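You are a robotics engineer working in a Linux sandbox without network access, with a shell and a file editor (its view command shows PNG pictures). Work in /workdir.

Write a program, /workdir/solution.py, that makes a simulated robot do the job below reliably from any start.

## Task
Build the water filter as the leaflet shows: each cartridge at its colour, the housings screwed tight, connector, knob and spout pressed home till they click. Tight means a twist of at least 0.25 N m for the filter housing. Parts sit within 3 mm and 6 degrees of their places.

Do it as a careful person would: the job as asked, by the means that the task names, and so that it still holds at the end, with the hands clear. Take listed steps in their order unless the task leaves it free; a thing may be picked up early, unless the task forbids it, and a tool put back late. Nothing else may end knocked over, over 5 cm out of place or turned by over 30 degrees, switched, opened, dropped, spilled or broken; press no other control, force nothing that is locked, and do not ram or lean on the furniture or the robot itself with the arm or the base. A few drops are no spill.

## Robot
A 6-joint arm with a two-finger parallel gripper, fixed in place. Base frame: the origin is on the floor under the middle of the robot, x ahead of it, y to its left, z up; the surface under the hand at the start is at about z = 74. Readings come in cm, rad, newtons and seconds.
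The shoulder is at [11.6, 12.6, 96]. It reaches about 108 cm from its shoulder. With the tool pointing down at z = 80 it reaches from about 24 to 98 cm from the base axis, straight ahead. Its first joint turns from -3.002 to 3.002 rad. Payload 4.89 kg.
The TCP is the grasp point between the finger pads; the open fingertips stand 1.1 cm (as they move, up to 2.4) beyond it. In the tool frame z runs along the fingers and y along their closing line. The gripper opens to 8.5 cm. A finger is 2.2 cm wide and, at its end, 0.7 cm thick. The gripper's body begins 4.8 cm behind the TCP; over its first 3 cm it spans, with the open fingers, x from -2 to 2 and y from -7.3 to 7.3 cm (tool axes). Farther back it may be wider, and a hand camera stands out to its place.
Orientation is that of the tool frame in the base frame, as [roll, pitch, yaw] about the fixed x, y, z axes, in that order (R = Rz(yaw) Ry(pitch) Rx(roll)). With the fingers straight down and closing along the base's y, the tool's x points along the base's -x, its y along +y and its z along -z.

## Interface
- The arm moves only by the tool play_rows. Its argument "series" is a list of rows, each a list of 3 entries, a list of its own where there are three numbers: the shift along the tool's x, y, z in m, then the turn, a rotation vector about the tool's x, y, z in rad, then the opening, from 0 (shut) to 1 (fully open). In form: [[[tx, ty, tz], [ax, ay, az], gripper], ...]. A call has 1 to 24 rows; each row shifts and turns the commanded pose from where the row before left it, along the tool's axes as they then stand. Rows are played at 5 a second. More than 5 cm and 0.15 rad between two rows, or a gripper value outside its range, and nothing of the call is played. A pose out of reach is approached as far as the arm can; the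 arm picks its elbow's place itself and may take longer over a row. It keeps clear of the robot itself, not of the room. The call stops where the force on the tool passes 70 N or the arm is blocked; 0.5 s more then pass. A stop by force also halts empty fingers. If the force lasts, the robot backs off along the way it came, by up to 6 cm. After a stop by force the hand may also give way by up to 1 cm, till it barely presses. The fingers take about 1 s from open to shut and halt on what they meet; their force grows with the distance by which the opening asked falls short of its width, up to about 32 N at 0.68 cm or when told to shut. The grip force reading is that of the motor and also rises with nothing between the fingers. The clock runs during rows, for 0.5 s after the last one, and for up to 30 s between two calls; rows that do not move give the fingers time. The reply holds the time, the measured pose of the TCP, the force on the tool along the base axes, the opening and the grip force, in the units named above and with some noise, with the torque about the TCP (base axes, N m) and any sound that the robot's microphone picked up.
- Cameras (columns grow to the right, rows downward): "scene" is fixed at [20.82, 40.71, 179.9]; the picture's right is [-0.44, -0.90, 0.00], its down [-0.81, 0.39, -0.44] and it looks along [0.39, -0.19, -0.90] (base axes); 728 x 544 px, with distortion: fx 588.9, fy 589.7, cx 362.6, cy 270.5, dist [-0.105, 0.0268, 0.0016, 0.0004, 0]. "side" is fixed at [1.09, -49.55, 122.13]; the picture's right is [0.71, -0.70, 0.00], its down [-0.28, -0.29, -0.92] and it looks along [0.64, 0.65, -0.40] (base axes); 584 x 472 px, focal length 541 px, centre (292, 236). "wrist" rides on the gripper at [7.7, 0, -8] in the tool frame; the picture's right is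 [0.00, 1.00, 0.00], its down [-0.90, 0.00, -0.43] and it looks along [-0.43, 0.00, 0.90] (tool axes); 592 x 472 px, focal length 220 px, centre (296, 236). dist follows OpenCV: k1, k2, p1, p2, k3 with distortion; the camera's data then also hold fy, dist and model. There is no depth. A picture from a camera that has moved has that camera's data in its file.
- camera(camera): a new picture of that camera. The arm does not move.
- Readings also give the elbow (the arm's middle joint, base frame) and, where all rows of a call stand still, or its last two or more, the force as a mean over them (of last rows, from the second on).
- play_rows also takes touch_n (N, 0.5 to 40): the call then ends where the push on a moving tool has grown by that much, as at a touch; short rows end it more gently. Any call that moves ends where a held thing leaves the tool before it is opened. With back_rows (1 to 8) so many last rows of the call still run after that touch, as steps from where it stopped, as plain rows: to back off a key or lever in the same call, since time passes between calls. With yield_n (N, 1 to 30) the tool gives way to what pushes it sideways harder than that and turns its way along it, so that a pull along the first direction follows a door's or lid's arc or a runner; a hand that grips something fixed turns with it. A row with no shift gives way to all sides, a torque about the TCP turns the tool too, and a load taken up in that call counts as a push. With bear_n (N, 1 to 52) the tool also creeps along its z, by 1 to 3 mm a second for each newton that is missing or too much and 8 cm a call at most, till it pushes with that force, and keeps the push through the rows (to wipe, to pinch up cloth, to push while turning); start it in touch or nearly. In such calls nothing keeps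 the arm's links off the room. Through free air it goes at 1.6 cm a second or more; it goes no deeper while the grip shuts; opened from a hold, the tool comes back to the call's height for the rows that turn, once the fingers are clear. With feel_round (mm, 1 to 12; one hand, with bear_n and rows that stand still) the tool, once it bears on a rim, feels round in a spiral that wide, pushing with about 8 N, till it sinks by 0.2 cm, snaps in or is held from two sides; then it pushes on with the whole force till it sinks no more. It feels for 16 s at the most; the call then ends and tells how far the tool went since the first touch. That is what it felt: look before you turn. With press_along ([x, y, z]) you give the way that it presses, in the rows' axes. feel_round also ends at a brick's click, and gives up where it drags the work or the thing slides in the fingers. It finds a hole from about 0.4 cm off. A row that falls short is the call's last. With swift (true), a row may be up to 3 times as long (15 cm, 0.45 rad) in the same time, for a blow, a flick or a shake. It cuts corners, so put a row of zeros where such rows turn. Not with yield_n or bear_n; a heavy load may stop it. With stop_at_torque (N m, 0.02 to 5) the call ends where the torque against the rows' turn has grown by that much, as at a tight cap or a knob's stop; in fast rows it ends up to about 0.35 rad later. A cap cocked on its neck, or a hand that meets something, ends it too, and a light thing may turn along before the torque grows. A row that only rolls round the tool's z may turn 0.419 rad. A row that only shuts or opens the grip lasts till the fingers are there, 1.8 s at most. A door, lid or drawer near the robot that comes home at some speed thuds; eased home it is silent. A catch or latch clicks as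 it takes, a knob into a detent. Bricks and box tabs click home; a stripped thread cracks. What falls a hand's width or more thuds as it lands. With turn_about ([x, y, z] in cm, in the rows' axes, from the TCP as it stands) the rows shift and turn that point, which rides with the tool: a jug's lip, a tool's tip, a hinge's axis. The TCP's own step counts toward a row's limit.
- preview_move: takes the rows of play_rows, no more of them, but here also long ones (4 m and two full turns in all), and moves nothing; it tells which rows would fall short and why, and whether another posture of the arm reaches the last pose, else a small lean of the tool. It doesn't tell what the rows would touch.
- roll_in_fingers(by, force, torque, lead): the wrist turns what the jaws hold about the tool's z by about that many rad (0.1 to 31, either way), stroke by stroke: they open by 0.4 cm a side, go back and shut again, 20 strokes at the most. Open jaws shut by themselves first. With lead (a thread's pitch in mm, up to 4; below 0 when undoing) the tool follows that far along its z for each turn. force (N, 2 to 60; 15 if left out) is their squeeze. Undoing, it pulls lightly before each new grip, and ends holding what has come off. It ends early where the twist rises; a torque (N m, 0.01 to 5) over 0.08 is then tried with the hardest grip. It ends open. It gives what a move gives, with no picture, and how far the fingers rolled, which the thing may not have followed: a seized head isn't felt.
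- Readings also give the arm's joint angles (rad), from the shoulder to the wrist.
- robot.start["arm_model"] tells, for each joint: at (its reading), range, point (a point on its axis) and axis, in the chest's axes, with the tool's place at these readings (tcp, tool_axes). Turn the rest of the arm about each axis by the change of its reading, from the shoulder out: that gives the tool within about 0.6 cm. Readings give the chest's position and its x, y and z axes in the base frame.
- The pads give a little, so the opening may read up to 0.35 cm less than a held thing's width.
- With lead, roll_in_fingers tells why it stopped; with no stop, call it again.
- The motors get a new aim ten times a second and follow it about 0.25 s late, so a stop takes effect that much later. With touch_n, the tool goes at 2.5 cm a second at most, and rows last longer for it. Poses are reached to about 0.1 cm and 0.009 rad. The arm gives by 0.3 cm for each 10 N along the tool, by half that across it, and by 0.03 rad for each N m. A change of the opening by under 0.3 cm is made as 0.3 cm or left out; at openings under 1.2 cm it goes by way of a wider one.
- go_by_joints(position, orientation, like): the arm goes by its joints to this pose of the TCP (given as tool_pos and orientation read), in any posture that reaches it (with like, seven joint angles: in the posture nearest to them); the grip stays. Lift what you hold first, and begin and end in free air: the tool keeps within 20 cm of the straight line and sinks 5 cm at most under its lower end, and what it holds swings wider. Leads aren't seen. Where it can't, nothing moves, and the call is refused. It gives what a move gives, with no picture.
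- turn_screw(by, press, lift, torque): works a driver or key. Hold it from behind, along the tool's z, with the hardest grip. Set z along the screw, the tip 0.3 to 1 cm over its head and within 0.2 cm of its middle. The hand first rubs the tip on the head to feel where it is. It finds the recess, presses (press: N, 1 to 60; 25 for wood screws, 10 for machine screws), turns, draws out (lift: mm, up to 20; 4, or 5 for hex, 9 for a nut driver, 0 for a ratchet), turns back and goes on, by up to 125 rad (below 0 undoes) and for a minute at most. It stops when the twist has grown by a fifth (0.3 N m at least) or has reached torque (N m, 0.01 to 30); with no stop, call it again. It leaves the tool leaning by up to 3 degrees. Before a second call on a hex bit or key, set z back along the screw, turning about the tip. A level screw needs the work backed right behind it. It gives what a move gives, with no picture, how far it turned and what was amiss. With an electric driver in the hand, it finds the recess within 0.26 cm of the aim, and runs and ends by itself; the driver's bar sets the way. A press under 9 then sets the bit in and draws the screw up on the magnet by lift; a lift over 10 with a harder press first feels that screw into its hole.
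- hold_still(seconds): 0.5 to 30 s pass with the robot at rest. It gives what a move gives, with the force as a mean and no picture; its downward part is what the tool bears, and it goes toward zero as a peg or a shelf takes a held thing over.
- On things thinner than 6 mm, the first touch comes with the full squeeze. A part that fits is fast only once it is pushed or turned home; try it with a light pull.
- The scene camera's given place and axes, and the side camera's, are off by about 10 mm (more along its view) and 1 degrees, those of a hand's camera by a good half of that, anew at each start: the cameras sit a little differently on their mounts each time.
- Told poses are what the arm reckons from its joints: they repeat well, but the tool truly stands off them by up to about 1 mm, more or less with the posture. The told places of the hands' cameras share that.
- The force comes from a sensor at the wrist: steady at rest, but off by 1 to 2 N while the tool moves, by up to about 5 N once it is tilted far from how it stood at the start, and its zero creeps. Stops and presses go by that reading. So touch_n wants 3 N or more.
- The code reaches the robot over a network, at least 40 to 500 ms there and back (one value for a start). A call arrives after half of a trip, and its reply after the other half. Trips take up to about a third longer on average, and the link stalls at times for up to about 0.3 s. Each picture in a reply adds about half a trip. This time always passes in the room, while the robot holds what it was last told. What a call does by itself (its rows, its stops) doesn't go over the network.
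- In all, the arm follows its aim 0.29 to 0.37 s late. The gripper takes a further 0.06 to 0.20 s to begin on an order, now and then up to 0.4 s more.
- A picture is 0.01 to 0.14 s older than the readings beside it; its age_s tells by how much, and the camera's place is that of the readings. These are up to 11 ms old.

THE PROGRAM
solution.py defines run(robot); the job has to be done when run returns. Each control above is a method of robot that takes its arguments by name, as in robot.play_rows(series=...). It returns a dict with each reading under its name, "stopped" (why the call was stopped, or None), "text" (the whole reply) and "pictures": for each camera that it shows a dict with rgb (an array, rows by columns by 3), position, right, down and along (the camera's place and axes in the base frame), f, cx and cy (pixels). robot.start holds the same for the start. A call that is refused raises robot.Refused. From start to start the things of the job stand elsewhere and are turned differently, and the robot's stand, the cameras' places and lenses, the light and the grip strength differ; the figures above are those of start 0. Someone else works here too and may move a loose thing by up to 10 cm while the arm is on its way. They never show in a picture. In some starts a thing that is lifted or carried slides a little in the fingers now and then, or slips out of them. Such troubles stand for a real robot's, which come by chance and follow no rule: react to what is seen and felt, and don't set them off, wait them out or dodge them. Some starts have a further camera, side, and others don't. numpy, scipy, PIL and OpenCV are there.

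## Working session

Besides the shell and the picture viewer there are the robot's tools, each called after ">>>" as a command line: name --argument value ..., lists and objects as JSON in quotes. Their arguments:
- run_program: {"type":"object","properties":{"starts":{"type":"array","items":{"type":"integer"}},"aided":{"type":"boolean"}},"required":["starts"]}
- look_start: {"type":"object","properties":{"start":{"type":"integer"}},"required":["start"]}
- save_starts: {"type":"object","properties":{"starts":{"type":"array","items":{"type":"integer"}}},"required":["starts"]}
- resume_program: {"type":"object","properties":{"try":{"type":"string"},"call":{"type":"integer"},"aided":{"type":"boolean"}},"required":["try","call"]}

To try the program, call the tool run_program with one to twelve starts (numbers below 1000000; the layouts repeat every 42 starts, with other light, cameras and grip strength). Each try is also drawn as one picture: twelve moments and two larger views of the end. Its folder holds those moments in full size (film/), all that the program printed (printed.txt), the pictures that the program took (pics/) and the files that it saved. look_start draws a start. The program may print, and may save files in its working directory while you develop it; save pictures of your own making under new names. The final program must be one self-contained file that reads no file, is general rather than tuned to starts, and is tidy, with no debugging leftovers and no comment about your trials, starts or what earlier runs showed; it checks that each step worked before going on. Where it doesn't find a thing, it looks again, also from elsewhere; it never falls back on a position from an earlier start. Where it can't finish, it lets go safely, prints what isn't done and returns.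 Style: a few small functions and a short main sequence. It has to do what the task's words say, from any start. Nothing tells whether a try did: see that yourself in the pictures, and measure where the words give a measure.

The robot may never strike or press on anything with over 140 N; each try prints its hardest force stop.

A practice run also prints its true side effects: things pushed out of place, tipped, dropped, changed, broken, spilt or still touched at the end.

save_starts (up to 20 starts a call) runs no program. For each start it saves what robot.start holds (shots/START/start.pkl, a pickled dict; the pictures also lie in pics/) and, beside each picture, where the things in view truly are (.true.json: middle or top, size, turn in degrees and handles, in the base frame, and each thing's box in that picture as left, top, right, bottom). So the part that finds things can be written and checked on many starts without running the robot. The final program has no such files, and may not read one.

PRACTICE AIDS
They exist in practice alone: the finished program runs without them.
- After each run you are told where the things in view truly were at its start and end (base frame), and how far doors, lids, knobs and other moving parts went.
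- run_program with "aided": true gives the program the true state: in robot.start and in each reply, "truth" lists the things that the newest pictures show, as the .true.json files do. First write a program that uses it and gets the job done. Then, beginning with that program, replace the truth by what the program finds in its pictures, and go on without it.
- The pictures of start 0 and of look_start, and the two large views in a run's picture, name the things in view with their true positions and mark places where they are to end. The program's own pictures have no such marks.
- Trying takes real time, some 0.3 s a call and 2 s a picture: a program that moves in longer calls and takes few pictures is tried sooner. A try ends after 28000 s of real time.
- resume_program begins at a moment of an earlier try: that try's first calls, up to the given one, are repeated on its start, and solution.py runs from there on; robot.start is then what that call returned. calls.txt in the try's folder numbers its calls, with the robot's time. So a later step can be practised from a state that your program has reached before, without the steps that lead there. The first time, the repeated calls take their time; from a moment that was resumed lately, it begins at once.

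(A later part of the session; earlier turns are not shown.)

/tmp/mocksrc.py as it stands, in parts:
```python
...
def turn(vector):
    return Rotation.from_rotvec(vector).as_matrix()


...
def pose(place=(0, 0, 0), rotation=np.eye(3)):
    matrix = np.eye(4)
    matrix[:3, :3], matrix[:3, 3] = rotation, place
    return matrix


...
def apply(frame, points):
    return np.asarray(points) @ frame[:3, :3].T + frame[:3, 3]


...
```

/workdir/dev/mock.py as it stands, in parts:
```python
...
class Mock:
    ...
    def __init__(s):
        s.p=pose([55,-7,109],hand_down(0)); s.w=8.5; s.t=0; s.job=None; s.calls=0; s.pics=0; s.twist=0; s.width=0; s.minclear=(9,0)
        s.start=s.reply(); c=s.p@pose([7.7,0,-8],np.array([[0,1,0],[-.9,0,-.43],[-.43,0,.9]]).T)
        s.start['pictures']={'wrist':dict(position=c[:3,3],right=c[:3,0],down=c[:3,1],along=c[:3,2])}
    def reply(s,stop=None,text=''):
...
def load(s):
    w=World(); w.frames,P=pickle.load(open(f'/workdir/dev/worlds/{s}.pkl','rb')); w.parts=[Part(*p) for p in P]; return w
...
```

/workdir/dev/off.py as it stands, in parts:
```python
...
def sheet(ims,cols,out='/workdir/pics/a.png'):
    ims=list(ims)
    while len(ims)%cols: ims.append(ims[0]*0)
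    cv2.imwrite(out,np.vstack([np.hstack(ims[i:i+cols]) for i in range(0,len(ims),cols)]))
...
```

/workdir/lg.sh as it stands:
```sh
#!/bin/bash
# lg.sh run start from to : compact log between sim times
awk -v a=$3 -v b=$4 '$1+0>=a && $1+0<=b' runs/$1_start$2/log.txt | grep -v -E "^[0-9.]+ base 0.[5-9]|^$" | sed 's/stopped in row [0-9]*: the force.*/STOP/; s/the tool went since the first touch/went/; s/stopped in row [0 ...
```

```bash
cd /workdir; ./lg.sh 029 240 135 400 170 | grep -v "base \|inhand" | head -60; echo; ./lg.sh 029 245 230 400 150 | head -40
```

```text
139.80 #26 inspect connector True 0.72 [18.77 -7.15 0.86] moved [0.10 1.54 -0.05] err[-0.13 -0.10 -0.20] t90/90
139.80 grasp 3 s cost 32.19 slant -90.00 lean 1.98 gap 0.80 seats False roll -1.90
    153.20 pick touch=4 at [19.06 -7.00 4.78] F [-0.40 -0.20 1.60] Tz 0.03 w 2.61 STOP
153.20 SETBACK pick the connector has something in the way of the fingers
153.20 recover
163.40 #29 inspect connector True 0.73 [18.78 -7.12 0.90] moved [0.03 -0.01 0.04] err[-0.12 -0.07 -0.16] t89/90
163.40 grasp 4 s cost 33.42 slant -90.00 lean 2.04 gap 0.80 seats False roll -1.91
    174.50 pick touch=4 at [19.03 -7.04 4.78] F [-0.50 0.30 1.00] Tz 0.03 w 2.61 STOP
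174.50 SETBACK pick the connector has something in the way of the fingers
174.50 recover
184.60 #32 inspect connector True 0.76 [18.77 -7.14 0.88] moved [-0.03 0.01 -0.03] err[-0.13 -0.10 -0.19] t91/90
184.60 grasp 4 s cost inf
184.60 nudge
184.60 nudgeplan [21.20 -5.28 0.53] [-2.70 -2.22 -0.16] lean 0.00
206.50 #34 inspect connector True 0.76 [15.41 -7.98 0.96] moved [0.77 1.64 0.10] err[-0.20 0.01 -0.09] t89/90
206.50 grasp 2 s cost 28.46 slant -90.00 lean 10.05 gap 1.50 seats False roll -0.91
218.70 picked w 1.77 f 27.90 [0.03 0.00 0.07]
220.80 set_down
    226.90 set_down touch=3 at [0.32 -21.24 2.92] F [-0.50 -0.50 1.20] Tz 0.01 w 1.77 STOP
235.10 #38 inspect connector True 0.69 [-0.19 -20.91 0.90] moved [-0.04 0.02 0.04] err[-0.11 0.03 -0.10] t85/90
235.10 grasp 3 s cost 8.03 slant -35.00 lean 50.43 gap 1.50 seats True roll -0.33
246.80 picked w 1.77 f 28.40 [-0.03 0.00 -0.02]
    258.90 insert touch=4 at [-16.24 -1.62 7.46] F [0.70 -1.20 1.00] Tz 0.10 w 1.77 STOP
    263.50 insert bear_=25 feel_=3 at [-16.20 -1.58 6.03] F [1.40 -2.30 0.10] Tz 0.11 w 1.77 went: [0.05, -0.03, -1.39] heard: snap SANK
263.50 inserted short -0.03 [0.18 -0.00]
266.40 DONE connector err[0.02 -0.05 -0.09] t0/0 
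272.70 #44 inspect collar True 0.76 [28.03 -8.18 0.68] moved [-0.00 -0.01 -0.03] err[-0.05 -0.02 -0.13] t0/0
272.70 grasp 3 s cost 1.59 slant -0.00 lean 0.00 gap 1.50 seats True roll -0.05
283.30 picked w 3.39 f 28.10 [0.04 0.00 -0.02]
    295.40 insert touch=4 at [12.01 1.68 6.65] F [-0.10 -0.40 0.30] Tz 0.02 w 3.39
    297.30 insert touch=4 at [12.03 1.69 5.31] F [0.00 -0.60 1.30] Tz 0.01 w 3.39 STOP
297.30 inserted short 0.04 [0.04 -0.06]
300.10 #48 SITS collar 0.63 [0.04 0.03 -0.03] deg 1.09 err[0.00 -0.07 -0.14] t0/0
300.10 DONE collar err[0.00 -0.07 -0.14] t0/0 
304.80 #50 inspect spout True 0.52 [40.91 9.28 1.00] moved [0.10 -0.02 0.06] err[-0.08 -0.06 -0.31] t4/4
304.80 grasp 3 s cost 2.70 slant -28.00 lean 31.77 gap 1.50 seats True roll -0.73
325.00 picked w 1.17 f 28.20 [-0.04 0.00 0.00]
    342.40 tap_in touch=4 at [12.00 1.85 18.25] F [0.40 -0.40 0.40] Tz 0.01 w 1.17 STOP
    346.00 tap_in touch=4 at [11.91 1.62 18.25] F [1.40 -0.90 0.40] Tz 0.04 w 1.17 STOP
    349.60 tap_in touch=4 at [12.04 1.97 18.25] F [0.80 -0.60 0.10] Tz 0.01 w 1.17 STOP
    353.10 tap_in touch=4 at [12.13 1.73 18.25] F [-0.90 -0.20 0.40] Tz 0.01 w 1.17 STOP
    356.70 tap_in touch=4 at [11.85 1.72 18.26] F [1.20 -1.20 -0.60] Tz 0.06 w 1.17 STOP
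    360.40 tap_in touch=4 at [12.09 1.92 18.26] F [0.50 -0.70 0.60] Tz 0.03 w 1.17 STOP
    363.90 tap_in touch=4 at [11.89 1.86 18.25] F [0.90 -0.90 0.10] Tz 0.06 w 1.17 STOP
    367.70 tap_in touch=4 at [11.97 1.48 18.10] F [0.50 -0.70 -0.20] Tz 0.03 w 1.17 STOP
    371.60 tap_in touch=4 at [12.00 1.28 17.99] F [1.10 -1.80 -1.70] Tz 0.04 w 1.17 STOP
    375.70 tap_in touch=4 at [11.98 1.22 18.10] F [1.00 -0.90 -0.70] Tz 0.03 w 1.17 STOP
    379.20 tap_in touch=4 at [12.07 1.40 18.10] F [-0.40 -0.50 -0.40] Tz 0.04 w 1.17 STOP
    383.00 tap_in touch=4 at [11.87 1.36 18.05] F [0.60 -0.60 -0.80] Tz 0.03 w 1.17 STOP
388.00 tapped in short 1.38 [0.08 -0.03 -1.38]
    393.10 insert_spout touch=19 at [12.00 1.22 16.05] F [0.60 -0.70 1.10] Tz 0.07 w 1.17 heard: snap STOP
393.10 inserted short 0.02
396.00 DONE spout err[-0.10 -0.08 -0.21] t0/0 
396.00 withdraw

232.70 picked w 1.15 f 36.30 [0.11 0.00 0.03]
238.90 #36 inhand 0.57 0.56 [0.16 -0.01 -0.07] deg 0.88 err[-0.02 -0.05 -0.12] t1/0
243.60 #37 inhand 0.59 0.55 [-0.05 0.03 -0.01] deg 0.23 err[-0.10 -0.01 -0.11] t0/1
    250.90 tap_in touch=4 at [11.94 1.76 18.32] F [1.70 0.20 0.10] Tz 0.00 w 1.15 STOP
    254.70 tap_in touch=4 at [11.97 1.67 18.32] F [0.70 -0.10 0.40] Tz 0.03 w 1.15 STOP
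    258.40 tap_in touch=4 at [12.02 1.90 18.33] F [1.40 0.20 0.80] Tz -0.01 w 1.15 STOP
    262.10 tap_in touch=4 at [12.10 1.66 18.32] F [0.40 0.40 1.30] Tz 0.00 w 1.15 STOP
    266.00 tap_in touch=4 at [11.80 1.65 18.33] F [1.40 0.40 -0.40] Tz 0.00 w 1.15 STOP
    269.70 tap_in touch=4 at [12.13 1.91 18.31] F [0.90 -0.80 0.50] Tz 0.07 w 1.15 STOP
    273.60 tap_in touch=4 at [11.80 1.84 18.33] F [1.20 -1.70 0.30] Tz 0.14 w 1.15 STOP
    277.40 tap_in touch=4 at [11.97 1.39 18.32] F [1.40 -0.10 0.50] Tz 0.02 w 1.15 STOP
    281.30 tap_in touch=4 at [11.92 2.15 18.33] F [1.20 0.50 1.10] Tz -0.01 w 1.15 STOP
    285.00 tap_in touch=4 at [12.14 1.53 18.32] F [1.30 -0.20 0.10] Tz 0.02 w 1.15 STOP
    288.80 tap_in touch=4 at [11.87 1.46 18.31] F [1.30 0.30 1.20] Tz 0.01 w 1.15 STOP
    292.50 tap_in touch=4 at [12.03 2.03 18.33] F [0.60 -0.30 0.00] Tz 0.04 w 1.15 STOP
    296.40 tap_in touch=4 at [11.85 2.00 18.35] F [0.50 -0.70 0.10] Tz 0.07 w 1.15 STOP
    300.20 tap_in touch=4 at [12.23 1.79 18.32] F [0.50 0.50 0.90] Tz 0.00 w 1.15 STOP
    304.20 tap_in touch=4 at [11.70 1.73 18.32] F [1.30 -0.10 0.00] Tz 0.03 w 1.15 STOP
    308.10 tap_in touch=4 at [12.10 1.41 18.33] F [1.50 -0.20 1.60] Tz 0.03 w 1.15 STOP
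    311.90 tap_in touch=4 at [11.84 1.28 18.20] F [0.50 -0.20 0.00] Tz 0.00 w 1.15 STOP
    316.00 tap_in touch=4 at [11.88 1.22 18.19] F [1.80 -0.70 -0.60] Tz 0.06 w 1.15 STOP
    319.80 tap_in touch=4 at [11.93 1.35 18.32] F [1.10 -0.30 0.00] Tz 0.05 w 1.15 STOP
    323.60 tap_in touch=4 at [11.69 1.27 18.21] F [0.50 -1.40 0.20] Tz 0.06 w 1.15 STOP
    327.50 tap_in touch=4 at [11.68 1.42 18.32] F [0.80 0.10 0.40] Tz 0.03 w 1.15 STOP
    331.80 tap_in touch=4 at [11.90 1.09 18.12] F [0.90 -0.10 -0.10] Tz 0.01 w 1.15 STOP
337.10 tapped in short 1.28 [-0.14 0.09 -1.28]
    342.40 insert_spout touch=19 at [11.98 1.20 16.12] F [1.40 -3.00 -0.90] Tz 0.05 w 1.15 heard: snap STOP
342.40 inserted short 0.00
345.50 DONE spout err[-0.10 -0.02 -0.12] t0/0 
345.50 withdraw
```

```bash
cd /workdir; grep -h "SITS\|ease\|SETBACK\|inspect seal" runs/028_start243/log.txt | cut -c1-140 | head -30; echo; grep -h "SITS.*seal" runs/028_start*/log.txt | awk '{print ($4=="NOT")?"NOT "$6:"ok "$5}' | sort | uniq -c | tr '\n' ';'; echo; for s in 242 245 246; do grep -h -A12 "SETBACK.*left the tool" runs/028_start$s/log.txt | grep "SETBACK\|found\|missing\|SITS" | cut -c1-130; done
```

```text
70.80 #16 inspect seal True 0.89 [-26.22 -4.58 1.93] moved [0.03 -0.02 -0.00] 
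96.20 #20 SITS NOT seal 0.39 [-0.08 0.16 0.23] deg 1.17 
101.10 #22 SITS NOT seal 0.34 [-0.00 -0.08 0.43] deg 1.76 
101.10 SETBACK fit_part the seal does not sit right
108.90 #24 inspect seal True 0.80 [-11.27 0.01 3.94] moved [-0.00 0.01 -0.03] 
108.90 ease_seal
127.00 #26 inspect seal True 0.86 [-11.25 -0.01 3.89] moved [-0.02 -0.01 -0.06] 
127.00 ease_seal
143.60 #28 inspect seal True 0.80 [-11.25 0.04 3.05] moved [0.05 -0.00 -0.83] 
146.10 #29 SITS seal 0.82 [-0.00 0.07 0.02] deg 0.49 
152.30 #31 inspect seal True 0.90 [-33.26 -4.62 1.94] moved [0.06 -0.00 -0.02] 
179.50 #35 SITS seal 0.83 [0.04 0.01 -0.06] deg 0.52 
186.30 #37 inspect seal True 0.87 [-40.18 -4.60 1.95] moved [0.07 -0.01 -0.06] 
214.50 #41 SITS NOT seal 0.41 [0.10 0.13 0.06] deg 1.37 
219.50 #43 SITS NOT seal 0.40 [-0.13 0.10 0.27] deg 4.94 
219.50 SETBACK fit_part the seal does not sit right
227.10 #45 inspect seal True 0.86 [5.81 -0.02 3.88] moved [0.01 -0.01 -0.01] 
227.10 ease_seal
244.70 #47 inspect seal True 0.69 [5.84 -0.08 3.07] moved [-0.06 -0.03 -0.81] 
247.60 #48 SITS seal 0.82 [0.03 -0.06 0.01] deg 0.89 
300.20 #54 SITS sediment cartridge 0.79 [0.06 -0.04 0.23] deg 0.42 
331.50 #60 SITS carbon cartridge 0.78 [0.02 0.04 0.08] deg 0.20 
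370.60 #66 SITS mineral cartridge 0.82 [-0.02 -0.01 0.05] deg 0.62 
406.90 #72 SITS cap 0.83 [-0.00 0.06 -0.08] deg 0.87 
446.20 #78 SITS cap 0.83 [-0.03 0.04 0.04] deg 0.20 
485.80 #84 SITS cap 0.81 [-0.01 0.04 -0.08] deg 0.15 
489.70 #86 SITS cap 0.92 [0.02 0.05 0.12] deg 0.42 
489.70 #86 SITS cap 0.87 [-0.04 0.04 0.09] deg 0.58 
489.70 #86 SITS cap 0.80 [0.06 0.03 0.04] deg 0.31 
1056.10 #138 SITS collar 0.68 [-0.01 0.04 0.07] deg 0.73 

      1 NOT 0.34;      1 NOT 0.39;      1 NOT 0.40;      1 NOT 0.41;      1 ok 0.62;      2 ok 0.67;      1 ok 0.70;      1 ok 0.71;      1 ok 0.72;      1 ok 0.74;      1 ok 0.75;      2 ok 0.76;      3 ok 0.77;      1 ok 0.78;      3 ok 0.79;      2 ok 0.80;      2 ok 0.82;      2 ok 0.83;      1 ok 0.84;      2 ok 0.85;      7 ok 0.86;      2 ok 0.87;      1 ok 0.88;
475.60 SETBACK line_up a move was cut short (stopped in row 10: the held thing left the tool; the commanded pose is now the measur
493.70 #87 SITS cap 0.83 [-0.01 0.07 0.06] deg 0.53 
493.70 #87 SITS cap 0.79 [0.04 0.08 -0.02] deg 1.53 
493.70 #87 SITS cap 0.86 [0.03 0.09 -0.01] deg 1.30 
512.50 SETBACK line_up a move was cut short (stopped in row 11: the held thing left the tool; the commanded pose is now the measur
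530.00 #87 SITS cap 0.86 [-0.04 0.08 -0.03] deg 1.26 
530.00 #87 SITS cap 0.81 [0.00 0.06 -0.12] deg 0.31 
530.00 #87 SITS cap 0.80 [-0.02 0.05 -0.08] deg 0.49 
549.10 SETBACK line_up a move was cut short (stopped in row 9: the held thing left the tool; the commanded pose is now the measure
566.60 #96 SITS cap 0.83 [-0.00 0.07 0.05] deg 1.58 
566.60 #96 SITS cap 0.87 [-0.01 0.06 -0.05] deg 0.47 
566.60 #96 SITS cap 0.78 [-0.03 0.05 -0.03] deg 0.31 
480.70 SETBACK line_up a move was cut short (stopped in row 5: the held thing left the tool; the commanded pose is now the measure
502.30 #79 SITS cap 0.77 [-0.02 0.12 0.04] deg 1.46 
502.30 #79 SITS cap 0.83 [-0.04 0.04 -0.04] deg 0.88 
502.30 #79 SITS cap 0.83 [0.06 0.12 -0.01] deg 1.65 
1114.80 SETBACK line_up a move was cut short (stopped in row 11: the held thing left the tool; the commanded pose is now the measu
```

```bash
cd /workdir; cat dev/src/*.py > solution.py; cp solution.py dev/old/solution_run030.py; cp -r dev/src dev/old/src_run030; python3 dev/lint.py solution.py; grep -n -i "truth\|open(\|pickle\|trial\|earlier\|TODO\|debug\|print(" solution.py; awk 'length>150' solution.py | wc -l; wc -l solution.py; cd dev; timeout 200 python3 mock.py 7 | cut -c1-150
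```

```text
unused outline {'eye'}
unused globals {'z', 'hole', 'x', 'a', 'neck', 'radius', 'filling', 'run', 'place', 'y'}
attrs never read set()
methods never used set()
974:    for trial in range(1, 7) if shape is SPOUT else range(13):
975:        jolt = pose(dice.normal(0, 0.3, 3), turn(dice.normal(0, 0.05 if shape is SPOUT else 0.15, 3))) if trial % 12 else pose()
977:        flipped = trial % 3 == 0 and shape.ends_differ and (shape is not COLLAR or abs(part.axis[2]) > 0.3)
1950:            print(f"Stopped because {reason}.")
1952:    print(f"Not done: {', '.join(step.name for step in left)}." if left else "The filter is built.")
0
1952 solution.py
The filter is built.
7 sim 889 calls 370 pics 114 cpu 60 mine:up c21 b-20 l20 | (6s 3) | (9s 3) | (9s 4) | hous:lie c30 b-90 l4 | hous:up c15 b-35 l55 | conn:lie c28 b90 l
```

>>> run_program --starts '[248,249,250,251,252,253,254,255,256,257,258,259]'

```text
start 248: the program ran to its end; ended at 1303 s after 639 calls; force stops 0; side effects: none; picture: runs/030_start248/film.png
truly, at the start (base frame, cm): filter base middle [61.1, -16.9, 76.6], turned -100.0 degrees; housing seal middle [58.4, 25.3, 75.9], turned -90.0 degrees; sediment cartridge middle [84.9, 22.6, 75.8], turned 99.0 degrees; end cap middle [46.4, 26.9, 74.6], turned -139.0 degrees; housing seal middle [58.3, 18.3, 75.9], turned -90.0 degrees; carbon cartridge middle [73.2, 1.5, 75.8], turned -4.0 degrees; end cap middle [66.3, 18.2, 75.6], turned -90.0 degrees; housing seal middle [58.2, 11.3, 75.9], turned -90.0 degrees; mineral cartridge middle [72.2, 30.8, 78.2], turned 0.0 degrees; end cap middle [92.9, 16.0, 74.6], turned 99.0 degrees; spout collar middle [74.8, -24.0, 74.6], turned 24.0 degrees; filter housing middle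 [79.6, -42.2, 77.4], turned 0.0 degrees; filter housing middle [74.0, -49.5, 79.9], turned -90.0 degrees; filter housing middle [74.0, -57.3, 79.9], turned -90.0 degrees; hose connector middle [54.4, -40.2, 75.9], turned 27.0 degrees; filter spout middle [61.3, -57.5, 82.9], turned -90.0 degrees
truly, at the end (base frame, cm): filter base middle [61.1, -16.9, 76.6], turned -100.0 degrees; housing seal middle [61.6, -14.2, 77.0], turned -133.0 degrees; sediment cartridge middle [63.0, -5.9, 81.0], turned -1.0 degrees; end cap middle [63.1, -5.9, 85.0], turned -164.0 degrees; housing seal middle [63.0, -5.8, 77.0], turned -161.0 degrees; carbon cartridge middle [61.5, -14.3, 81.0], turned -153.0 degrees; end cap middle [61.5, -14.3, 85.0], turned -115.0 degrees; housing seal middle [60.1, -22.6, 77.0], turned -156.0 degrees; mineral cartridge middle [60.1, -22.7, 81.0], turned -54.0 degrees; end cap middle [60.1, -22.6, 85.0], turned 10.0 degrees; spout collar middle [60.7, -29.0, 77.4], turned 120.0 degrees; filter housing middle [60.1, -22.7, 82.1], turned 97.0 degrees; filter housing middle [63.0, -5.9, 82.1], turned -61.0 degrees; filter housing middle [61.5, -14.3, 82.1], turned 29.0 degrees; hose connector middle [63.9, -0.6, 78.8], turned 127.0 degrees; filter spout middle [57.9, -28.6, 84.8], turned -100.0 degrees
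The filter is built.

start 249: the program ran to its end; ended at 1222 s after 630 calls; force stops 0; side effects: none; picture: runs/030_start249/film.png
truly, at the start (base frame, cm): filter base middle [64.5, 30.6, 76.6], turned -89.0 degrees; housing seal middle [58.0, 68.5, 75.9], turned -90.0 degrees; sediment cartridge middle [81.3, 60.2, 78.2], turned 55.0 degrees; end cap middle [53.9, 45.0, 74.6], turned 27.0 degrees; housing seal middle [58.0, 61.5, 75.9], turned -90.0 degrees; carbon cartridge middle [74.1, 43.5, 78.2], turned 1.0 degrees; end cap middle [66.0, 61.5, 75.6], turned -90.0 degrees; housing seal middle [58.0, 54.5, 75.9], turned -90.0 degrees; mineral cartridge middle [72.3, 64.5, 79.2], turned -45.0 degrees; end cap middle [50.2, 60.9, 74.6], turned -158.0 degrees; spout collar middle [54.1, -5.0, 75.6], turned -29.0 degrees; filter housing middle [71.9, 3.6, 77.7], turned -15.0 degrees; filter housing middle [74.0, -4.5, 79.9], turned -90.0 degrees; filter housing middle [81.3, -12.4, 76.7], turned -102.0 degrees; hose connector middle [58.4, 6.4, 75.9], turned -168.0 degrees; filter spout middle [61.3, -12.5, 82.9], turned -90.0 degrees
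truly, at the end (base frame, cm): filter base middle [64.5, 30.6, 76.6], turned -89.0 degrees; housing seal middle [64.5, 24.9, 77.0], turned -135.0 degrees; sediment cartridge middle [64.3, 41.9, 81.0], turned 56.0 degrees; end cap middle [64.5, 24.9, 85.0], turned 23.0 degrees; housing seal middle [64.4, 33.4, 77.0], turned -119.0 degrees; carbon cartridge middle [64.5, 33.4, 81.0], turned -13.0 degrees; end cap middle [64.4, 33.4, 85.0], turned -85.0 degrees; housing seal middle [64.3, 41.9, 77.0], turned -120.0 degrees; mineral cartridge middle [64.5, 24.9, 81.0], turned -59.0 degrees; end cap middle [64.3, 41.9, 85.0], turned -138.0 degrees; spout collar middle [66.2, 18.7, 77.4], turned 54.0 degrees; filter housing middle [64.4, 33.3, 82.1], turned 137.0 degrees; filter housing middle [64.3, 41.8, 82.1], turned 114.0 degrees; filter housing middle [64.5, 24.8, 82.1], turned 147.0 degrees; hose connector middle [64.3, 47.2, 78.8], turned 56.0 degrees; filter spout middle [63.4, 18.6, 84.8], turned -89.0 degrees
The filter is built.

start 250: the program ran to its end; ended at 1270 s after 599 calls; force stops 0; side effects: none; picture: runs/030_start250/film.png
truly, at the start (base frame, cm): filter base middle [61.9, -4.5, 76.6], turned -92.0 degrees; housing seal middle [60.3, 33.6, 75.9], turned -89.0 degrees; sediment cartridge middle [85.8, 26.4, 75.8], turned -86.0 degrees; end cap middle [57.0, 45.7, 74.6], turned -164.0 degrees; housing seal middle [60.4, 26.6, 75.9], turned -89.0 degrees; carbon cartridge middle [82.6, 20.1, 78.2], turned 90.0 degrees; end cap middle [68.4, 26.8, 75.6], turned -89.0 degrees; housing seal middle [60.6, 19.6, 75.9], turned -89.0 degrees; mineral cartridge middle [74.2, 42.3, 78.2], turned 136.0 degrees; end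 cap middle [46.7, 5.2, 74.6], turned -110.0 degrees; spout collar middle [85.4, -47.1, 74.6], turned -78.0 degrees; filter housing middle [71.1, -29.6, 77.7], turned 90.0 degrees; filter housing middle [83.5, -38.5, 76.7], turned 179.0 degrees; filter housing middle [71.8, -42.8, 77.7], turned 149.0 degrees; hose connector middle [56.3, -29.2, 75.9], turned -123.0 degrees; filter spout middle [61.3, -47.5, 82.9], turned -90.0 degrees
truly, at the end (base frame, cm): filter base middle [61.9, -4.5, 76.6], turned -92.0 degrees; housing seal middle [61.7, -10.2, 77.0], turned -137.0 degrees; sediment cartridge middle [62.4, 6.7, 81.0], turned -163.0 degrees; end cap middle [61.7, -10.3, 85.0], turned 149.0 degrees; housing seal middle [62.0, -1.8, 77.0], turned -127.0 degrees; carbon cartridge middle [62.0, -1.8, 81.0], turned -9.0 degrees; end cap middle [62.0, -1.8, 85.0], turned -121.0 degrees; housing seal middle [62.3, 6.6, 77.0], turned -92.0 degrees; mineral cartridge middle [61.7, -10.3, 81.0], turned 94.0 degrees; end cap middle [62.4, 6.7, 85.0], turned -97.0 degrees; spout collar middle [63.0, -16.6, 77.4], turned 70.0 degrees; filter housing middle [62.3, 6.7, 82.1], turned -36.0 degrees; filter housing middle [61.6, -10.3, 82.1], turned -25.0 degrees; filter housing middle [62.0, -1.8, 82.1], turned -35.0 degrees; hose connector middle [62.6, 12.1, 78.8], turned -177.0 degrees; filter spout middle [60.2, -16.4, 84.8], turned -92.0 degrees
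The filter is built.

start 251: the program ran to its end; ended at 1169 s after 597 calls; force stops 0; side effects: none; picture: runs/030_start251/film.png
truly, at the start (base frame, cm): filter base middle [69.0, 19.0, 76.6], turned -90.0 degrees; housing seal middle [63.0, 58.5, 75.9], turned -90.0 degrees; sediment cartridge middle [79.5, 48.1, 79.2], turned -43.0 degrees; end cap middle [53.7, 65.2, 74.6], turned 10.0 degrees; housing seal middle [63.0, 51.5, 75.9], turned -90.0 degrees; carbon cartridge middle [88.3, 46.2, 78.2], turned -45.0 degrees; end cap middle [71.0, 51.5, 75.6], turned -90.0 degrees; housing seal middle [63.0, 44.5, 75.9], turned -90.0 degrees; mineral cartridge middle [82.8, 65.1, 78.2], turned -47.0 degrees; end cap middle [78.0, 27.0, 74.6], turned 87.0 degrees; spout collar middle [77.7, 4.9, 74.6], turned -7.0 degrees; filter housing middle [79.0, -6.7, 79.9], turned -90.0 degrees; filter housing middle [76.2, -14.7, 77.7], turned 101.0 degrees; filter housing middle [79.0, -22.3, 79.9], turned -90.0 degrees; hose connector middle [55.0, -9.0, 74.9], turned -15.0 degrees; filter spout middle [66.3, -22.5, 82.9], turned -90.0 degrees
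truly, at the end (base frame, cm): filter base middle [69.0, 19.0, 76.6], turned -90.0 degrees; housing seal middle [69.0, 13.3, 77.0], turned -120.0 degrees; sediment cartridge middle [69.0, 30.2, 81.0], turned -58.0 degrees; end cap middle [69.0, 21.7, 85.0], turned -20.0 degrees; housing seal middle [68.9, 21.6, 77.0], turned -120.0 degrees; carbon cartridge middle [69.0, 21.7, 81.0], turned -30.0 degrees; end cap middle [69.0, 13.2, 85.0], turned -119.0 degrees; housing seal middle [69.0, 30.2, 77.0], turned -105.0 degrees; mineral cartridge middle [69.0, 13.2, 81.0], turned -77.0 degrees; end cap middle [68.9, 30.2, 85.0], turned 12.0 degrees; spout collar middle [70.6, 7.0, 77.4], turned 38.0 degrees; filter housing middle [68.9, 30.2, 82.1], turned -67.0 degrees; filter housing middle [69.0, 13.2, 82.1], turned 64.0 degrees; filter housing middle [69.0, 21.7, 82.1], turned -37.0 degrees; hose connector middle [68.9, 35.6, 78.8], turned 94.0 degrees; filter spout middle [67.8, 7.0, 84.8], turned -90.0 degrees
The filter is built.

start 252: the program ran to its end; ended at 994 s after 517 calls; force stops 0; side effects: none; picture: runs/030_start252/film.png
truly, at the start (base frame, cm): filter base middle [57.0, 20.3, 76.6], turned -83.0 degrees; housing seal middle [53.0, 58.5, 75.9], turned -90.0 degrees; sediment cartridge middle [75.7, 47.6, 78.2], turned -159.0 degrees; end cap middle [70.2, 55.4, 75.6], turned 102.0 degrees; housing seal middle [53.0, 51.5, 75.9], turned -90.0 degrees; carbon cartridge middle [68.2, 34.1, 75.8], turned 93.0 degrees; end cap middle [61.0, 51.5, 75.6], turned -90.0 degrees; housing seal middle [53.0, 44.5, 75.9], turned -90.0 degrees; mineral cartridge middle [62.2, 67.3, 75.9], turned -176.0 degrees; end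 cap middle [61.0, 44.5, 75.6], turned -90.0 degrees; spout collar middle [46.9, -13.2, 74.6], turned 42.0 degrees; filter housing middle [69.0, -6.7, 79.9], turned -90.0 degrees; filter housing middle [69.0, -14.5, 79.9], turned -90.0 degrees; filter housing middle [69.0, -22.3, 79.9], turned -90.0 degrees; hose connector middle [44.9, -4.1, 74.9], turned -83.0 degrees; filter spout middle [56.3, -22.5, 82.9], turned -90.0 degrees
truly, at the end (base frame, cm): filter base middle [57.0, 20.3, 76.6], turned -83.0 degrees; housing seal middle [57.7, 14.6, 77.0], turned -144.0 degrees; sediment cartridge middle [55.7, 31.5, 81.0], turned -167.0 degrees; end cap middle [57.7, 14.5, 85.0], turned 63.0 degrees; housing seal middle [56.7, 23.1, 77.0], turned -128.0 degrees; carbon cartridge middle [56.7, 23.0, 81.0], turned 157.0 degrees; end cap middle [56.6, 23.0, 85.0], turned -113.0 degrees; housing seal middle [55.7, 31.4, 77.0], turned -99.0 degrees; mineral cartridge middle [57.7, 14.6, 81.0], turned -58.0 degrees; end cap middle [55.7, 31.5, 85.0], turned -113.0 degrees; spout collar middle [60.0, 8.5, 77.4], turned 124.0 degrees; filter housing middle [55.7, 31.5, 82.1], turned -44.0 degrees; filter housing middle [56.7, 23.0, 82.1], turned -60.0 degrees; filter housing middle [57.7, 14.6, 82.1], turned -46.0 degrees; hose connector middle [55.1, 36.8, 78.8], turned 119.0 degrees; filter spout middle [57.2, 8.3, 84.8], turned -83.0 degrees
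The filter is built.

start 253: the program ran to its end; ended at 1096 s after 591 calls; force stops 0; side effects: none; picture: runs/030_start253/film.png
truly, at the start (base frame, cm): filter base middle [63.9, 25.3, 76.6], turned -89.0 degrees; housing seal middle [58.2, 64.6, 75.9], turned -90.0 degrees; sediment cartridge middle [74.2, 57.6, 79.2], turned -90.0 degrees; end cap middle [40.5, 36.7, 74.6], turned -66.0 degrees; housing seal middle [58.2, 57.6, 75.9], turned -90.0 degrees; carbon cartridge middle [70.7, 40.4, 75.8], turned -6.0 degrees; end cap middle [66.2, 57.6, 75.6], turned -90.0 degrees; housing seal middle [58.2, 50.6, 75.9], turned -90.0 degrees; mineral cartridge middle [77.0, 63.6, 79.2], turned -54.0 degrees; end cap middle [51.6, 24.5, 74.6], turned -113.0 degrees; spout collar middle [61.5, 2.5, 75.4], turned 100.0 degrees; filter housing middle [74.0, -1.7, 79.9], turned -90.0 degrees; filter housing middle [74.2, -12.0, 77.7], turned 89.0 degrees; filter housing middle [86.0, -19.7, 76.7], turned 72.0 degrees; hose connector middle [52.6, -5.0, 74.9], turned 171.0 degrees; filter spout middle [61.3, -17.5, 82.9], turned -90.0 degrees
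truly, at the end (base frame, cm): filter base middle [63.9, 25.3, 76.6], turned -89.0 degrees; housing seal middle [64.0, 19.5, 77.0], turned -135.0 degrees; sediment cartridge middle [63.7, 36.5, 81.0], turned -104.0 degrees; end cap middle [63.7, 36.5, 85.0], turned -80.0 degrees; housing seal middle [63.8, 28.0, 77.0], turned -104.0 degrees; carbon cartridge middle [63.8, 28.0, 81.0], turned -59.0 degrees; end cap middle [64.0, 19.5, 85.0], turned -103.0 degrees; housing seal middle [63.7, 36.5, 77.0], turned -104.0 degrees; mineral cartridge middle [64.0, 19.5, 81.0], turned -128.0 degrees; end cap middle [63.8, 28.0, 85.0], turned -112.0 degrees; spout collar middle [65.7, 13.3, 77.4], turned 69.0 degrees; filter housing middle [63.7, 36.5, 82.1], turned -51.0 degrees; filter housing middle [63.8, 28.0, 82.1], turned 137.0 degrees; filter housing middle [64.0, 19.5, 82.1], turned -4.0 degrees; hose connector middle [63.6, 41.9, 78.8], turned 111.0 degrees; filter spout middle [62.9, 13.3, 84.8], turned -89.0 degrees
The filter is built.

start 254: the program ran to its end; ended at 1004 s after 535 calls; force stops 0; side effects: none; picture: runs/030_start254/film.png
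truly, at the start (base frame, cm): filter base middle [59.6, 13.3, 76.6], turned -91.0 degrees; housing seal middle [53.0, 53.5, 75.9], turned -90.0 degrees; sediment cartridge middle [77.1, 42.7, 78.2], turned -161.0 degrees; end cap middle [65.9, 65.3, 74.6], turned 77.0 degrees; housing seal middle [53.0, 46.5, 75.9], turned -90.0 degrees; carbon cartridge middle [68.9, 29.9, 75.9], turned 179.0 degrees; end cap middle [61.0, 46.5, 75.6], turned -90.0 degrees; housing seal middle [53.0, 39.5, 75.9], turned -90.0 degrees; mineral cartridge middle [66.7, 45.8, 79.2], turned -89.0 degrees; end cap middle [34.2, 36.1, 74.6], turned 138.0 degrees; spout collar middle [48.0, -13.8, 75.2], turned -14.0 degrees; filter housing middle [67.1, -10.8, 77.7], turned -13.0 degrees; filter housing middle [69.0, -19.5, 79.9], turned -90.0 degrees; filter housing middle [69.0, -27.3, 79.9], turned -90.0 degrees; hose connector middle [43.1, -6.8, 74.9], turned 178.0 degrees; filter spout middle [56.3, -27.5, 82.9], turned -90.0 degrees
truly, at the end (base frame, cm): filter base middle [59.5, 13.3, 76.6], turned -91.0 degrees; housing seal middle [59.4, 7.6, 77.0], turned -136.0 degrees; sediment cartridge middle [59.8, 24.5, 81.0], turned -175.0 degrees; end cap middle [59.6, 16.0, 85.0], turned 31.0 degrees; housing seal middle [59.6, 16.0, 77.0], turned -118.0 degrees; carbon cartridge middle [59.6, 16.0, 81.0], turned 131.0 degrees; end cap middle [59.8, 24.5, 85.0], turned -106.0 degrees; housing seal middle [59.9, 24.5, 77.0], turned -107.0 degrees; mineral cartridge middle [59.4, 7.5, 81.0], turned -121.0 degrees; end cap middle [59.3, 7.5, 85.0], turned 78.0 degrees; spout collar middle [60.9, 1.3, 77.4], turned -150.0 degrees; filter housing middle [59.4, 7.5, 82.1], turned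 106.0 degrees; filter housing middle [59.8, 24.5, 82.1], turned -54.0 degrees; filter housing middle [59.6, 16.0, 82.1], turned -53.0 degrees; hose connector middle [59.9, 29.9, 78.8], turned 176.0 degrees; filter spout middle [58.1, 1.4, 84.8], turned -92.0 degrees
The filter is built.

start 255: the program ran to its end; ended at 941 s after 478 calls; force stops 0; side effects: none; picture: runs/030_start255/film.png
truly, at the start (base frame, cm): filter base middle [57.3, 19.5, 76.6], turned -81.0 degrees; housing seal middle [53.7, 60.0, 75.9], turned -91.0 degrees; sediment cartridge middle [68.8, 54.8, 79.2], turned 82.0 degrees; end cap middle [61.5, 46.6, 75.6], turned 24.0 degrees; housing seal middle [53.6, 53.0, 75.9], turned -91.0 degrees; carbon cartridge middle [69.4, 45.7, 79.2], turned -91.0 degrees; end cap middle [61.6, 52.9, 75.6], turned -91.0 degrees; housing seal middle [53.4, 46.0, 75.9], turned -91.0 degrees; mineral cartridge middle [71.8, 70.7, 75.8], turned 180.0 degrees; end cap middle [39.6, 51.5, 74.6], turned 157.0 degrees; spout collar middle [48.3, -17.6, 75.3], turned 159.0 degrees; filter housing middle [69.0, -6.7, 79.9], turned -90.0 degrees; filter housing middle [69.0, -14.5, 79.9], turned -90.0 degrees; filter housing middle [69.0, -22.3, 79.9], turned -90.0 degrees; hose connector middle [46.6, -11.3, 74.9], turned -79.0 degrees; filter spout middle [56.3, -22.5, 82.9], turned -90.0 degrees
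truly, at the end (base frame, cm): filter base middle [57.2, 19.4, 76.6], turned -81.0 degrees; housing seal middle [58.2, 13.8, 77.0], turned -145.0 degrees; sediment cartridge middle [55.5, 30.5, 81.0], turned 76.0 degrees; end cap middle [56.9, 22.1, 85.0], turned 3.0 degrees; housing seal middle [56.8, 22.2, 77.0], turned -127.0 degrees; carbon cartridge middle [56.8, 22.1, 81.0], turned -112.0 degrees; end cap middle [58.2, 13.6, 85.0], turned -112.0 degrees; housing seal middle [55.5, 30.4, 77.0], turned -112.0 degrees; mineral cartridge middle [58.2, 13.7, 81.0], turned 88.0 degrees; end cap middle [55.5, 30.5, 85.0], turned 136.0 degrees; spout collar middle [60.8, 7.8, 77.4], turned 37.0 degrees; filter housing middle [55.5, 30.5, 82.1], turned -67.0 degrees; filter housing middle [56.8, 22.1, 82.1], turned -57.0 degrees; filter housing middle [58.2, 13.7, 82.1], turned -58.0 degrees; hose connector middle [54.6, 35.8, 78.8], turned 164.0 degrees; filter spout middle [58.0, 7.4, 84.8], turned -81.0 degrees
The filter is built.

start 256: the program ran to its end; ended at 1053 s after 554 calls; force stops 0; side effects: none; picture: runs/030_start256/film.png
truly, at the start (base frame, cm): filter base middle [61.6, 29.7, 76.6], turned -101.0 degrees; housing seal middle [53.0, 68.5, 75.9], turned -90.0 degrees; sediment cartridge middle [79.7, 62.5, 75.9], turned -93.0 degrees; end cap middle [67.5, 70.1, 75.6], turned 37.0 degrees; housing seal middle [53.0, 61.5, 75.9], turned -90.0 degrees; carbon cartridge middle [67.2, 60.6, 79.2], turned 98.0 degrees; end cap middle [61.0, 61.5, 75.6], turned -90.0 degrees; housing seal middle [53.0, 54.5, 75.9], turned -90.0 degrees; mineral cartridge middle [64.5, 77.3, 78.2], turned 114.0 degrees; end cap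 middle [44.0, 73.6, 74.6], turned -161.0 degrees; spout collar middle [38.2, -10.8, 74.6], turned 76.0 degrees; filter housing middle [69.0, 3.3, 79.9], turned -90.0 degrees; filter housing middle [69.0, -4.5, 79.9], turned -90.0 degrees; filter housing middle [69.0, -12.3, 79.9], turned -90.0 degrees; hose connector middle [47.5, 2.1, 74.9], turned -170.0 degrees; filter spout middle [56.3, -12.5, 82.9], turned -90.0 degrees
truly, at the end (base frame, cm): filter base middle [61.5, 29.6, 76.6], turned -101.0 degrees; housing seal middle [60.5, 24.0, 77.0], turned -133.0 degrees; sediment cartridge middle [63.6, 40.6, 81.0], turned -161.0 degrees; end cap middle [60.4, 23.9, 85.0], turned -3.0 degrees; housing seal middle [62.0, 32.3, 77.0], turned -118.0 degrees; carbon cartridge middle [62.0, 32.2, 81.0], turned 87.0 degrees; end cap middle [63.6, 40.6, 85.0], turned -116.0 degrees; housing seal middle [63.6, 40.7, 77.0], turned -119.0 degrees; mineral cartridge middle [60.4, 23.9, 81.0], turned 73.0 degrees; end cap middle [62.0, 32.2, 85.0], turned 158.0 degrees; spout collar middle [60.8, 17.6, 77.4], turned -70.0 degrees; filter housing middle [63.6, 40.6, 82.1], turned -78.0 degrees; filter housing middle [62.0, 32.3, 82.1], turned -47.0 degrees; filter housing middle [60.4, 23.9, 82.1], turned -48.0 degrees; hose connector middle [64.6, 45.9, 78.8], turned -167.0 degrees; filter spout middle [58.1, 18.0, 84.8], turned -101.0 degrees
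The filter is built.

start 257: the program ran to its end; ended at 999 s after 506 calls; force stops 0; side effects: none; picture: runs/030_start257/film.png
truly, at the start (base frame, cm): filter base middle [59.3, 25.6, 76.6], turned -94.0 degrees; housing seal middle [53.0, 63.5, 75.9], turned -90.0 degrees; sediment cartridge middle [72.2, 56.0, 79.2], turned -90.0 degrees; end cap middle [42.4, 48.8, 74.6], turned -147.0 degrees; housing seal middle [53.0, 56.5, 75.9], turned -90.0 degrees; carbon cartridge middle [66.0, 50.0, 79.2], turned 149.0 degrees; end cap middle [61.0, 56.5, 75.6], turned -90.0 degrees; housing seal middle [53.0, 49.5, 75.9], turned -90.0 degrees; mineral cartridge middle [71.1, 69.6, 78.2], turned -164.0 degrees; end cap middle [48.5, 23.8, 74.6], turned 132.0 degrees; spout collar middle [80.9, -7.1, 74.6], turned 77.0 degrees; filter housing middle [69.0, -1.7, 79.9], turned -90.0 degrees; filter housing middle [68.0, -8.4, 77.7], turned 150.0 degrees; filter housing middle [69.0, -17.3, 79.9], turned -90.0 degrees; hose connector middle [47.1, -3.7, 74.9], turned 136.0 degrees; filter spout middle [56.3, -17.5, 82.9], turned -90.0 degrees
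truly, at the end (base frame, cm): filter base middle [59.3, 25.6, 76.6], turned -93.0 degrees; housing seal middle [59.0, 19.9, 77.0], turned -138.0 degrees; sediment cartridge middle [60.0, 36.8, 81.0], turned -94.0 degrees; end cap middle [59.5, 28.3, 85.0], turned -179.0 degrees; housing seal middle [59.5, 28.4, 77.0], turned -125.0 degrees; carbon cartridge middle [59.4, 28.3, 81.0], turned 131.0 degrees; end cap middle [59.0, 19.8, 85.0], turned -108.0 degrees; housing seal middle [60.0, 36.7, 77.0], turned -95.0 degrees; mineral cartridge middle [59.0, 19.8, 81.0], turned 162.0 degrees; end cap middle [60.0, 36.8, 85.0], turned 113.0 degrees; spout collar middle [60.2, 13.6, 77.4], turned 163.0 degrees; filter housing middle [60.0, 36.8, 82.1], turned -56.0 degrees; filter housing middle [59.0, 19.8, 82.1], turned -1.0 degrees; filter housing middle [59.5, 28.3, 82.1], turned -40.0 degrees; hose connector middle [60.3, 42.2, 78.8], turned -173.0 degrees; filter spout middle [57.4, 13.7, 84.8], turned -93.0 degrees
The filter is built.

start 258: the program ran to its end; ended at 1541 s after 722 calls; force stops 0; side effects: none; picture: runs/030_start258/film.png
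truly, at the start (base frame, cm): filter base middle [56.9, 10.2, 76.6], turned -96.0 degrees; housing seal middle [52.7, 49.5, 75.9], turned -90.0 degrees; sediment cartridge middle [74.8, 46.3, 78.2], turned 79.0 degrees; end cap middle [57.6, 61.7, 74.6], turned 58.0 degrees; housing seal middle [52.8, 42.5, 75.9], turned -90.0 degrees; carbon cartridge middle [66.3, 35.8, 79.2], turned 37.0 degrees; end cap middle [60.8, 42.6, 75.6], turned -90.0 degrees; housing seal middle [52.8, 35.5, 75.9], turned -90.0 degrees; mineral cartridge middle [62.6, 50.8, 79.2], turned 162.0 degrees; end cap middle [76.1, 36.4, 74.6], turned 91.0 degrees; spout collar middle [48.1, -31.5, 75.3], turned 9.0 degrees; filter housing middle [67.0, -15.4, 77.7], turned 90.0 degrees; filter housing middle [68.7, -28.8, 77.7], turned 65.0 degrees; filter housing middle [78.7, -31.9, 76.7], turned -107.0 degrees; hose connector middle [44.1, -24.2, 74.9], turned 37.0 degrees; filter spout middle [56.3, -32.5, 82.9], turned -90.0 degrees
truly, at the end (base frame, cm): filter base middle [56.8, 10.2, 76.6], turned -96.0 degrees; housing seal middle [56.2, 4.5, 77.0], turned -123.0 degrees; sediment cartridge middle [58.0, 21.3, 81.0], turned 57.0 degrees; end cap middle [57.1, 12.9, 85.0], turned 8.0 degrees; housing seal middle [57.2, 12.8, 77.0], turned -123.0 degrees; carbon cartridge middle [57.1, 12.8, 81.0], turned 14.0 degrees; end cap middle [58.0, 21.3, 85.0], turned -112.0 degrees; housing seal middle [57.8, 21.3, 77.0], turned -98.0 degrees; mineral cartridge middle [56.3, 4.4, 81.0], turned 127.0 degrees; end cap middle [56.3, 4.4, 85.0], turned -115.0 degrees; spout collar middle [57.3, -1.9, 77.4], turned 99.0 degrees; filter housing middle [57.9, 21.3, 82.1], turned 141.0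 degrees; filter housing middle [57.1, 12.9, 82.1], turned 136.0 degrees; filter housing middle [56.3, 4.4, 82.1], turned 126.0 degrees; hose connector middle [58.4, 26.7, 78.8], turned -129.0 degrees; filter spout middle [54.5, -1.7, 84.8], turned -95.0 degrees
The filter is built.

start 259: the program ran to its end; ended at 1106 s after 557 calls; force stops 0; side effects: none; picture: runs/030_start259/film.png
truly, at the start (base frame, cm): filter base middle [59.3, 20.3, 76.6], turned -95.0 degrees; housing seal middle [53.0, 58.5, 75.9], turned -90.0 degrees; sediment cartridge middle [71.5, 51.6, 79.2], turned 156.0 degrees; end cap middle [62.4, 62.7, 75.4], turned -134.0 degrees; housing seal middle [53.0, 51.5, 75.9], turned -90.0 degrees; carbon cartridge middle [71.8, 45.2, 79.2], turned -59.0 degrees; end cap middle [61.0, 51.5, 75.6], turned -90.0 degrees; housing seal middle [53.0, 44.5, 75.9], turned -90.0 degrees; mineral cartridge middle [75.8, 64.7, 78.2], turned -141.0 degrees; end cap middle [46.8, 29.6, 74.6], turned -17.0 degrees; spout collar middle [49.4, -17.6, 75.6], turned -25.0 degrees; filter housing middle [69.0, -6.7, 79.9], turned -90.0 degrees; filter housing middle [69.0, -14.5, 79.9], turned -90.0 degrees; filter housing middle [77.2, -17.1, 76.7], turned 81.0 degrees; hose connector middle [50.8, -4.4, 75.9], turned -179.0 degrees; filter spout middle [56.3, -22.5, 82.9], turned -90.0 degrees
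truly, at the end (base frame, cm): filter base middle [59.2, 20.3, 76.6], turned -95.0 degrees; housing seal middle [58.8, 14.6, 77.0], turned -141.0 degrees; sediment cartridge middle [60.3, 31.5, 81.0], turned 136.0 degrees; end cap middle [59.5, 23.0, 85.0], turned -167.0 degrees; housing seal middle [59.5, 23.0, 77.0], turned -125.0 degrees; carbon cartridge middle [59.5, 23.0, 81.0], turned -80.0 degrees; end cap middle [60.2, 31.4, 85.0], turned -95.0 degrees; housing seal middle [60.2, 31.3, 77.0], turned -113.0 degrees; mineral cartridge middle [58.7, 14.5, 81.0], turned 139.0 degrees; end cap middle [58.7, 14.5, 85.0], turned -24.0 degrees; spout collar middle [59.8, 8.1, 77.4], turned -30.0 degrees; filter housing middle [60.2, 31.4, 82.1], turned -57.0 degrees; filter housing middle [59.5, 23.0, 82.1], turned -58.0 degrees; filter housing middle [58.7, 14.5, 82.1], turned 120.0 degrees; hose connector middle [60.7, 36.8, 78.8], turned -151.0 degrees; filter spout middle [57.0, 8.4, 84.8], turned -95.0 degrees
The filter is built.
```

```bash
cd /workdir; ls runs/030_start258 runs/030_start258/film; head -5 runs/030_start258/calls.txt; ls runs/030_start258/pics | tail -4; for s in $(seq 248 259); do echo -n "$s: $(ls runs/030_start$s/pics/*wrist.png | wc -l) pics; "; done; cmp solution.py dev/old/solution_run030.py && echo same
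```

```text
runs/030_start258:
calls.txt
film
film.png
pics
printed.txt
solution.py

runs/030_start258/film:
00_0s.png
01_74s.png
02_108s.png
03_155s.png
04_228s.png
05_337s.png
06_525s.png
07_732s.png
08_958s.png
09_1125s.png
10_1322s.png
11_1541s.png
1 1.0 s play_rows
2 3.9 s play_rows
3 4.0 s camera
4 8.1 s play_rows
5 8.3 s camera
769_wrist.json
769_wrist.png
778_wrist.json
778_wrist.png
248: 159 pics; 249: 168 pics; 250: 152 pics; 251: 155 pics; 252: 127 pics; 253: 149 pics; 254: 134 pics; 255: 117 pics; 256: 136 pics; 257: 125 pics; 258: 191 pics; 259: 144 pics; same
```

View /workdir/runs/030_start258/film.png

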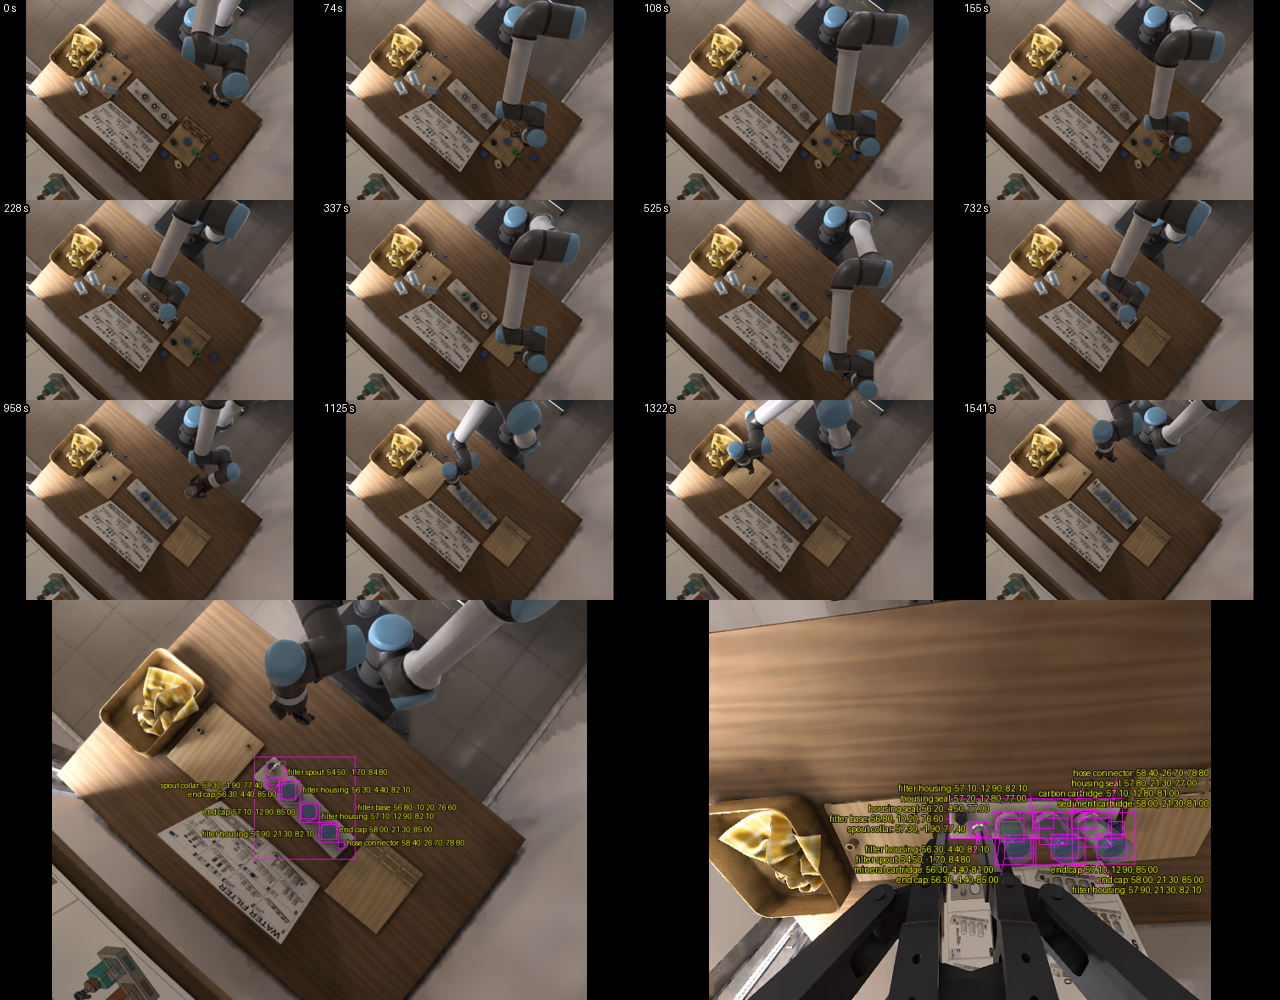

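```bash
cd /workdir/dev; cat > m106.py <<'E'
from off import *
import json
B={248:(61.1,-16.9,-100),249:(64.5,30.6,-89),250:(61.9,-4.5,-92),251:(69,19,-90),252:(57,20.3,-83),253:(63.9,25.3,-89),254:(59.5,13.3,-91),255:(57.2,19.4,-81),256:(61.5,29.6,-101),257:(59.3,25.6,-93),258:(56.8,10.2,-96),259:(59.2,20.3,-95)}
ims=[]
for s,(x,y,a) in B.items():
    f=sorted(glob.glob(f'../runs/030_start{s}/pics/*_wrist.png'))[-1]; d=json.load(open(f[:-3]+'json')); im=cv2.imread(f)
    F=pose([x,y,74],turn(np.radians(a)*Z)); q=apply(F,[14.5,-0.5,4])-d['position']
    fo=d.get('f') or d.get('fx'); u=np.array([q@d['right'],q@d['down']])/(q@d['along'])*fo+[d['cx'],d['cy']]
    k=3.2; M=np.array([[k,0,190-k*u[0]],[0,k,150-k*u[1]]]); c=cv2.warpAffine(im,M,(380,300),flags=cv2.INTER_CUBIC)
    cv2.putText(c,str(s),(5,20),0,.7,(0,255,255),2); ims.append(c)
sheet(ims,4)
E
python3 m106.py
```

```text
(no output)
```

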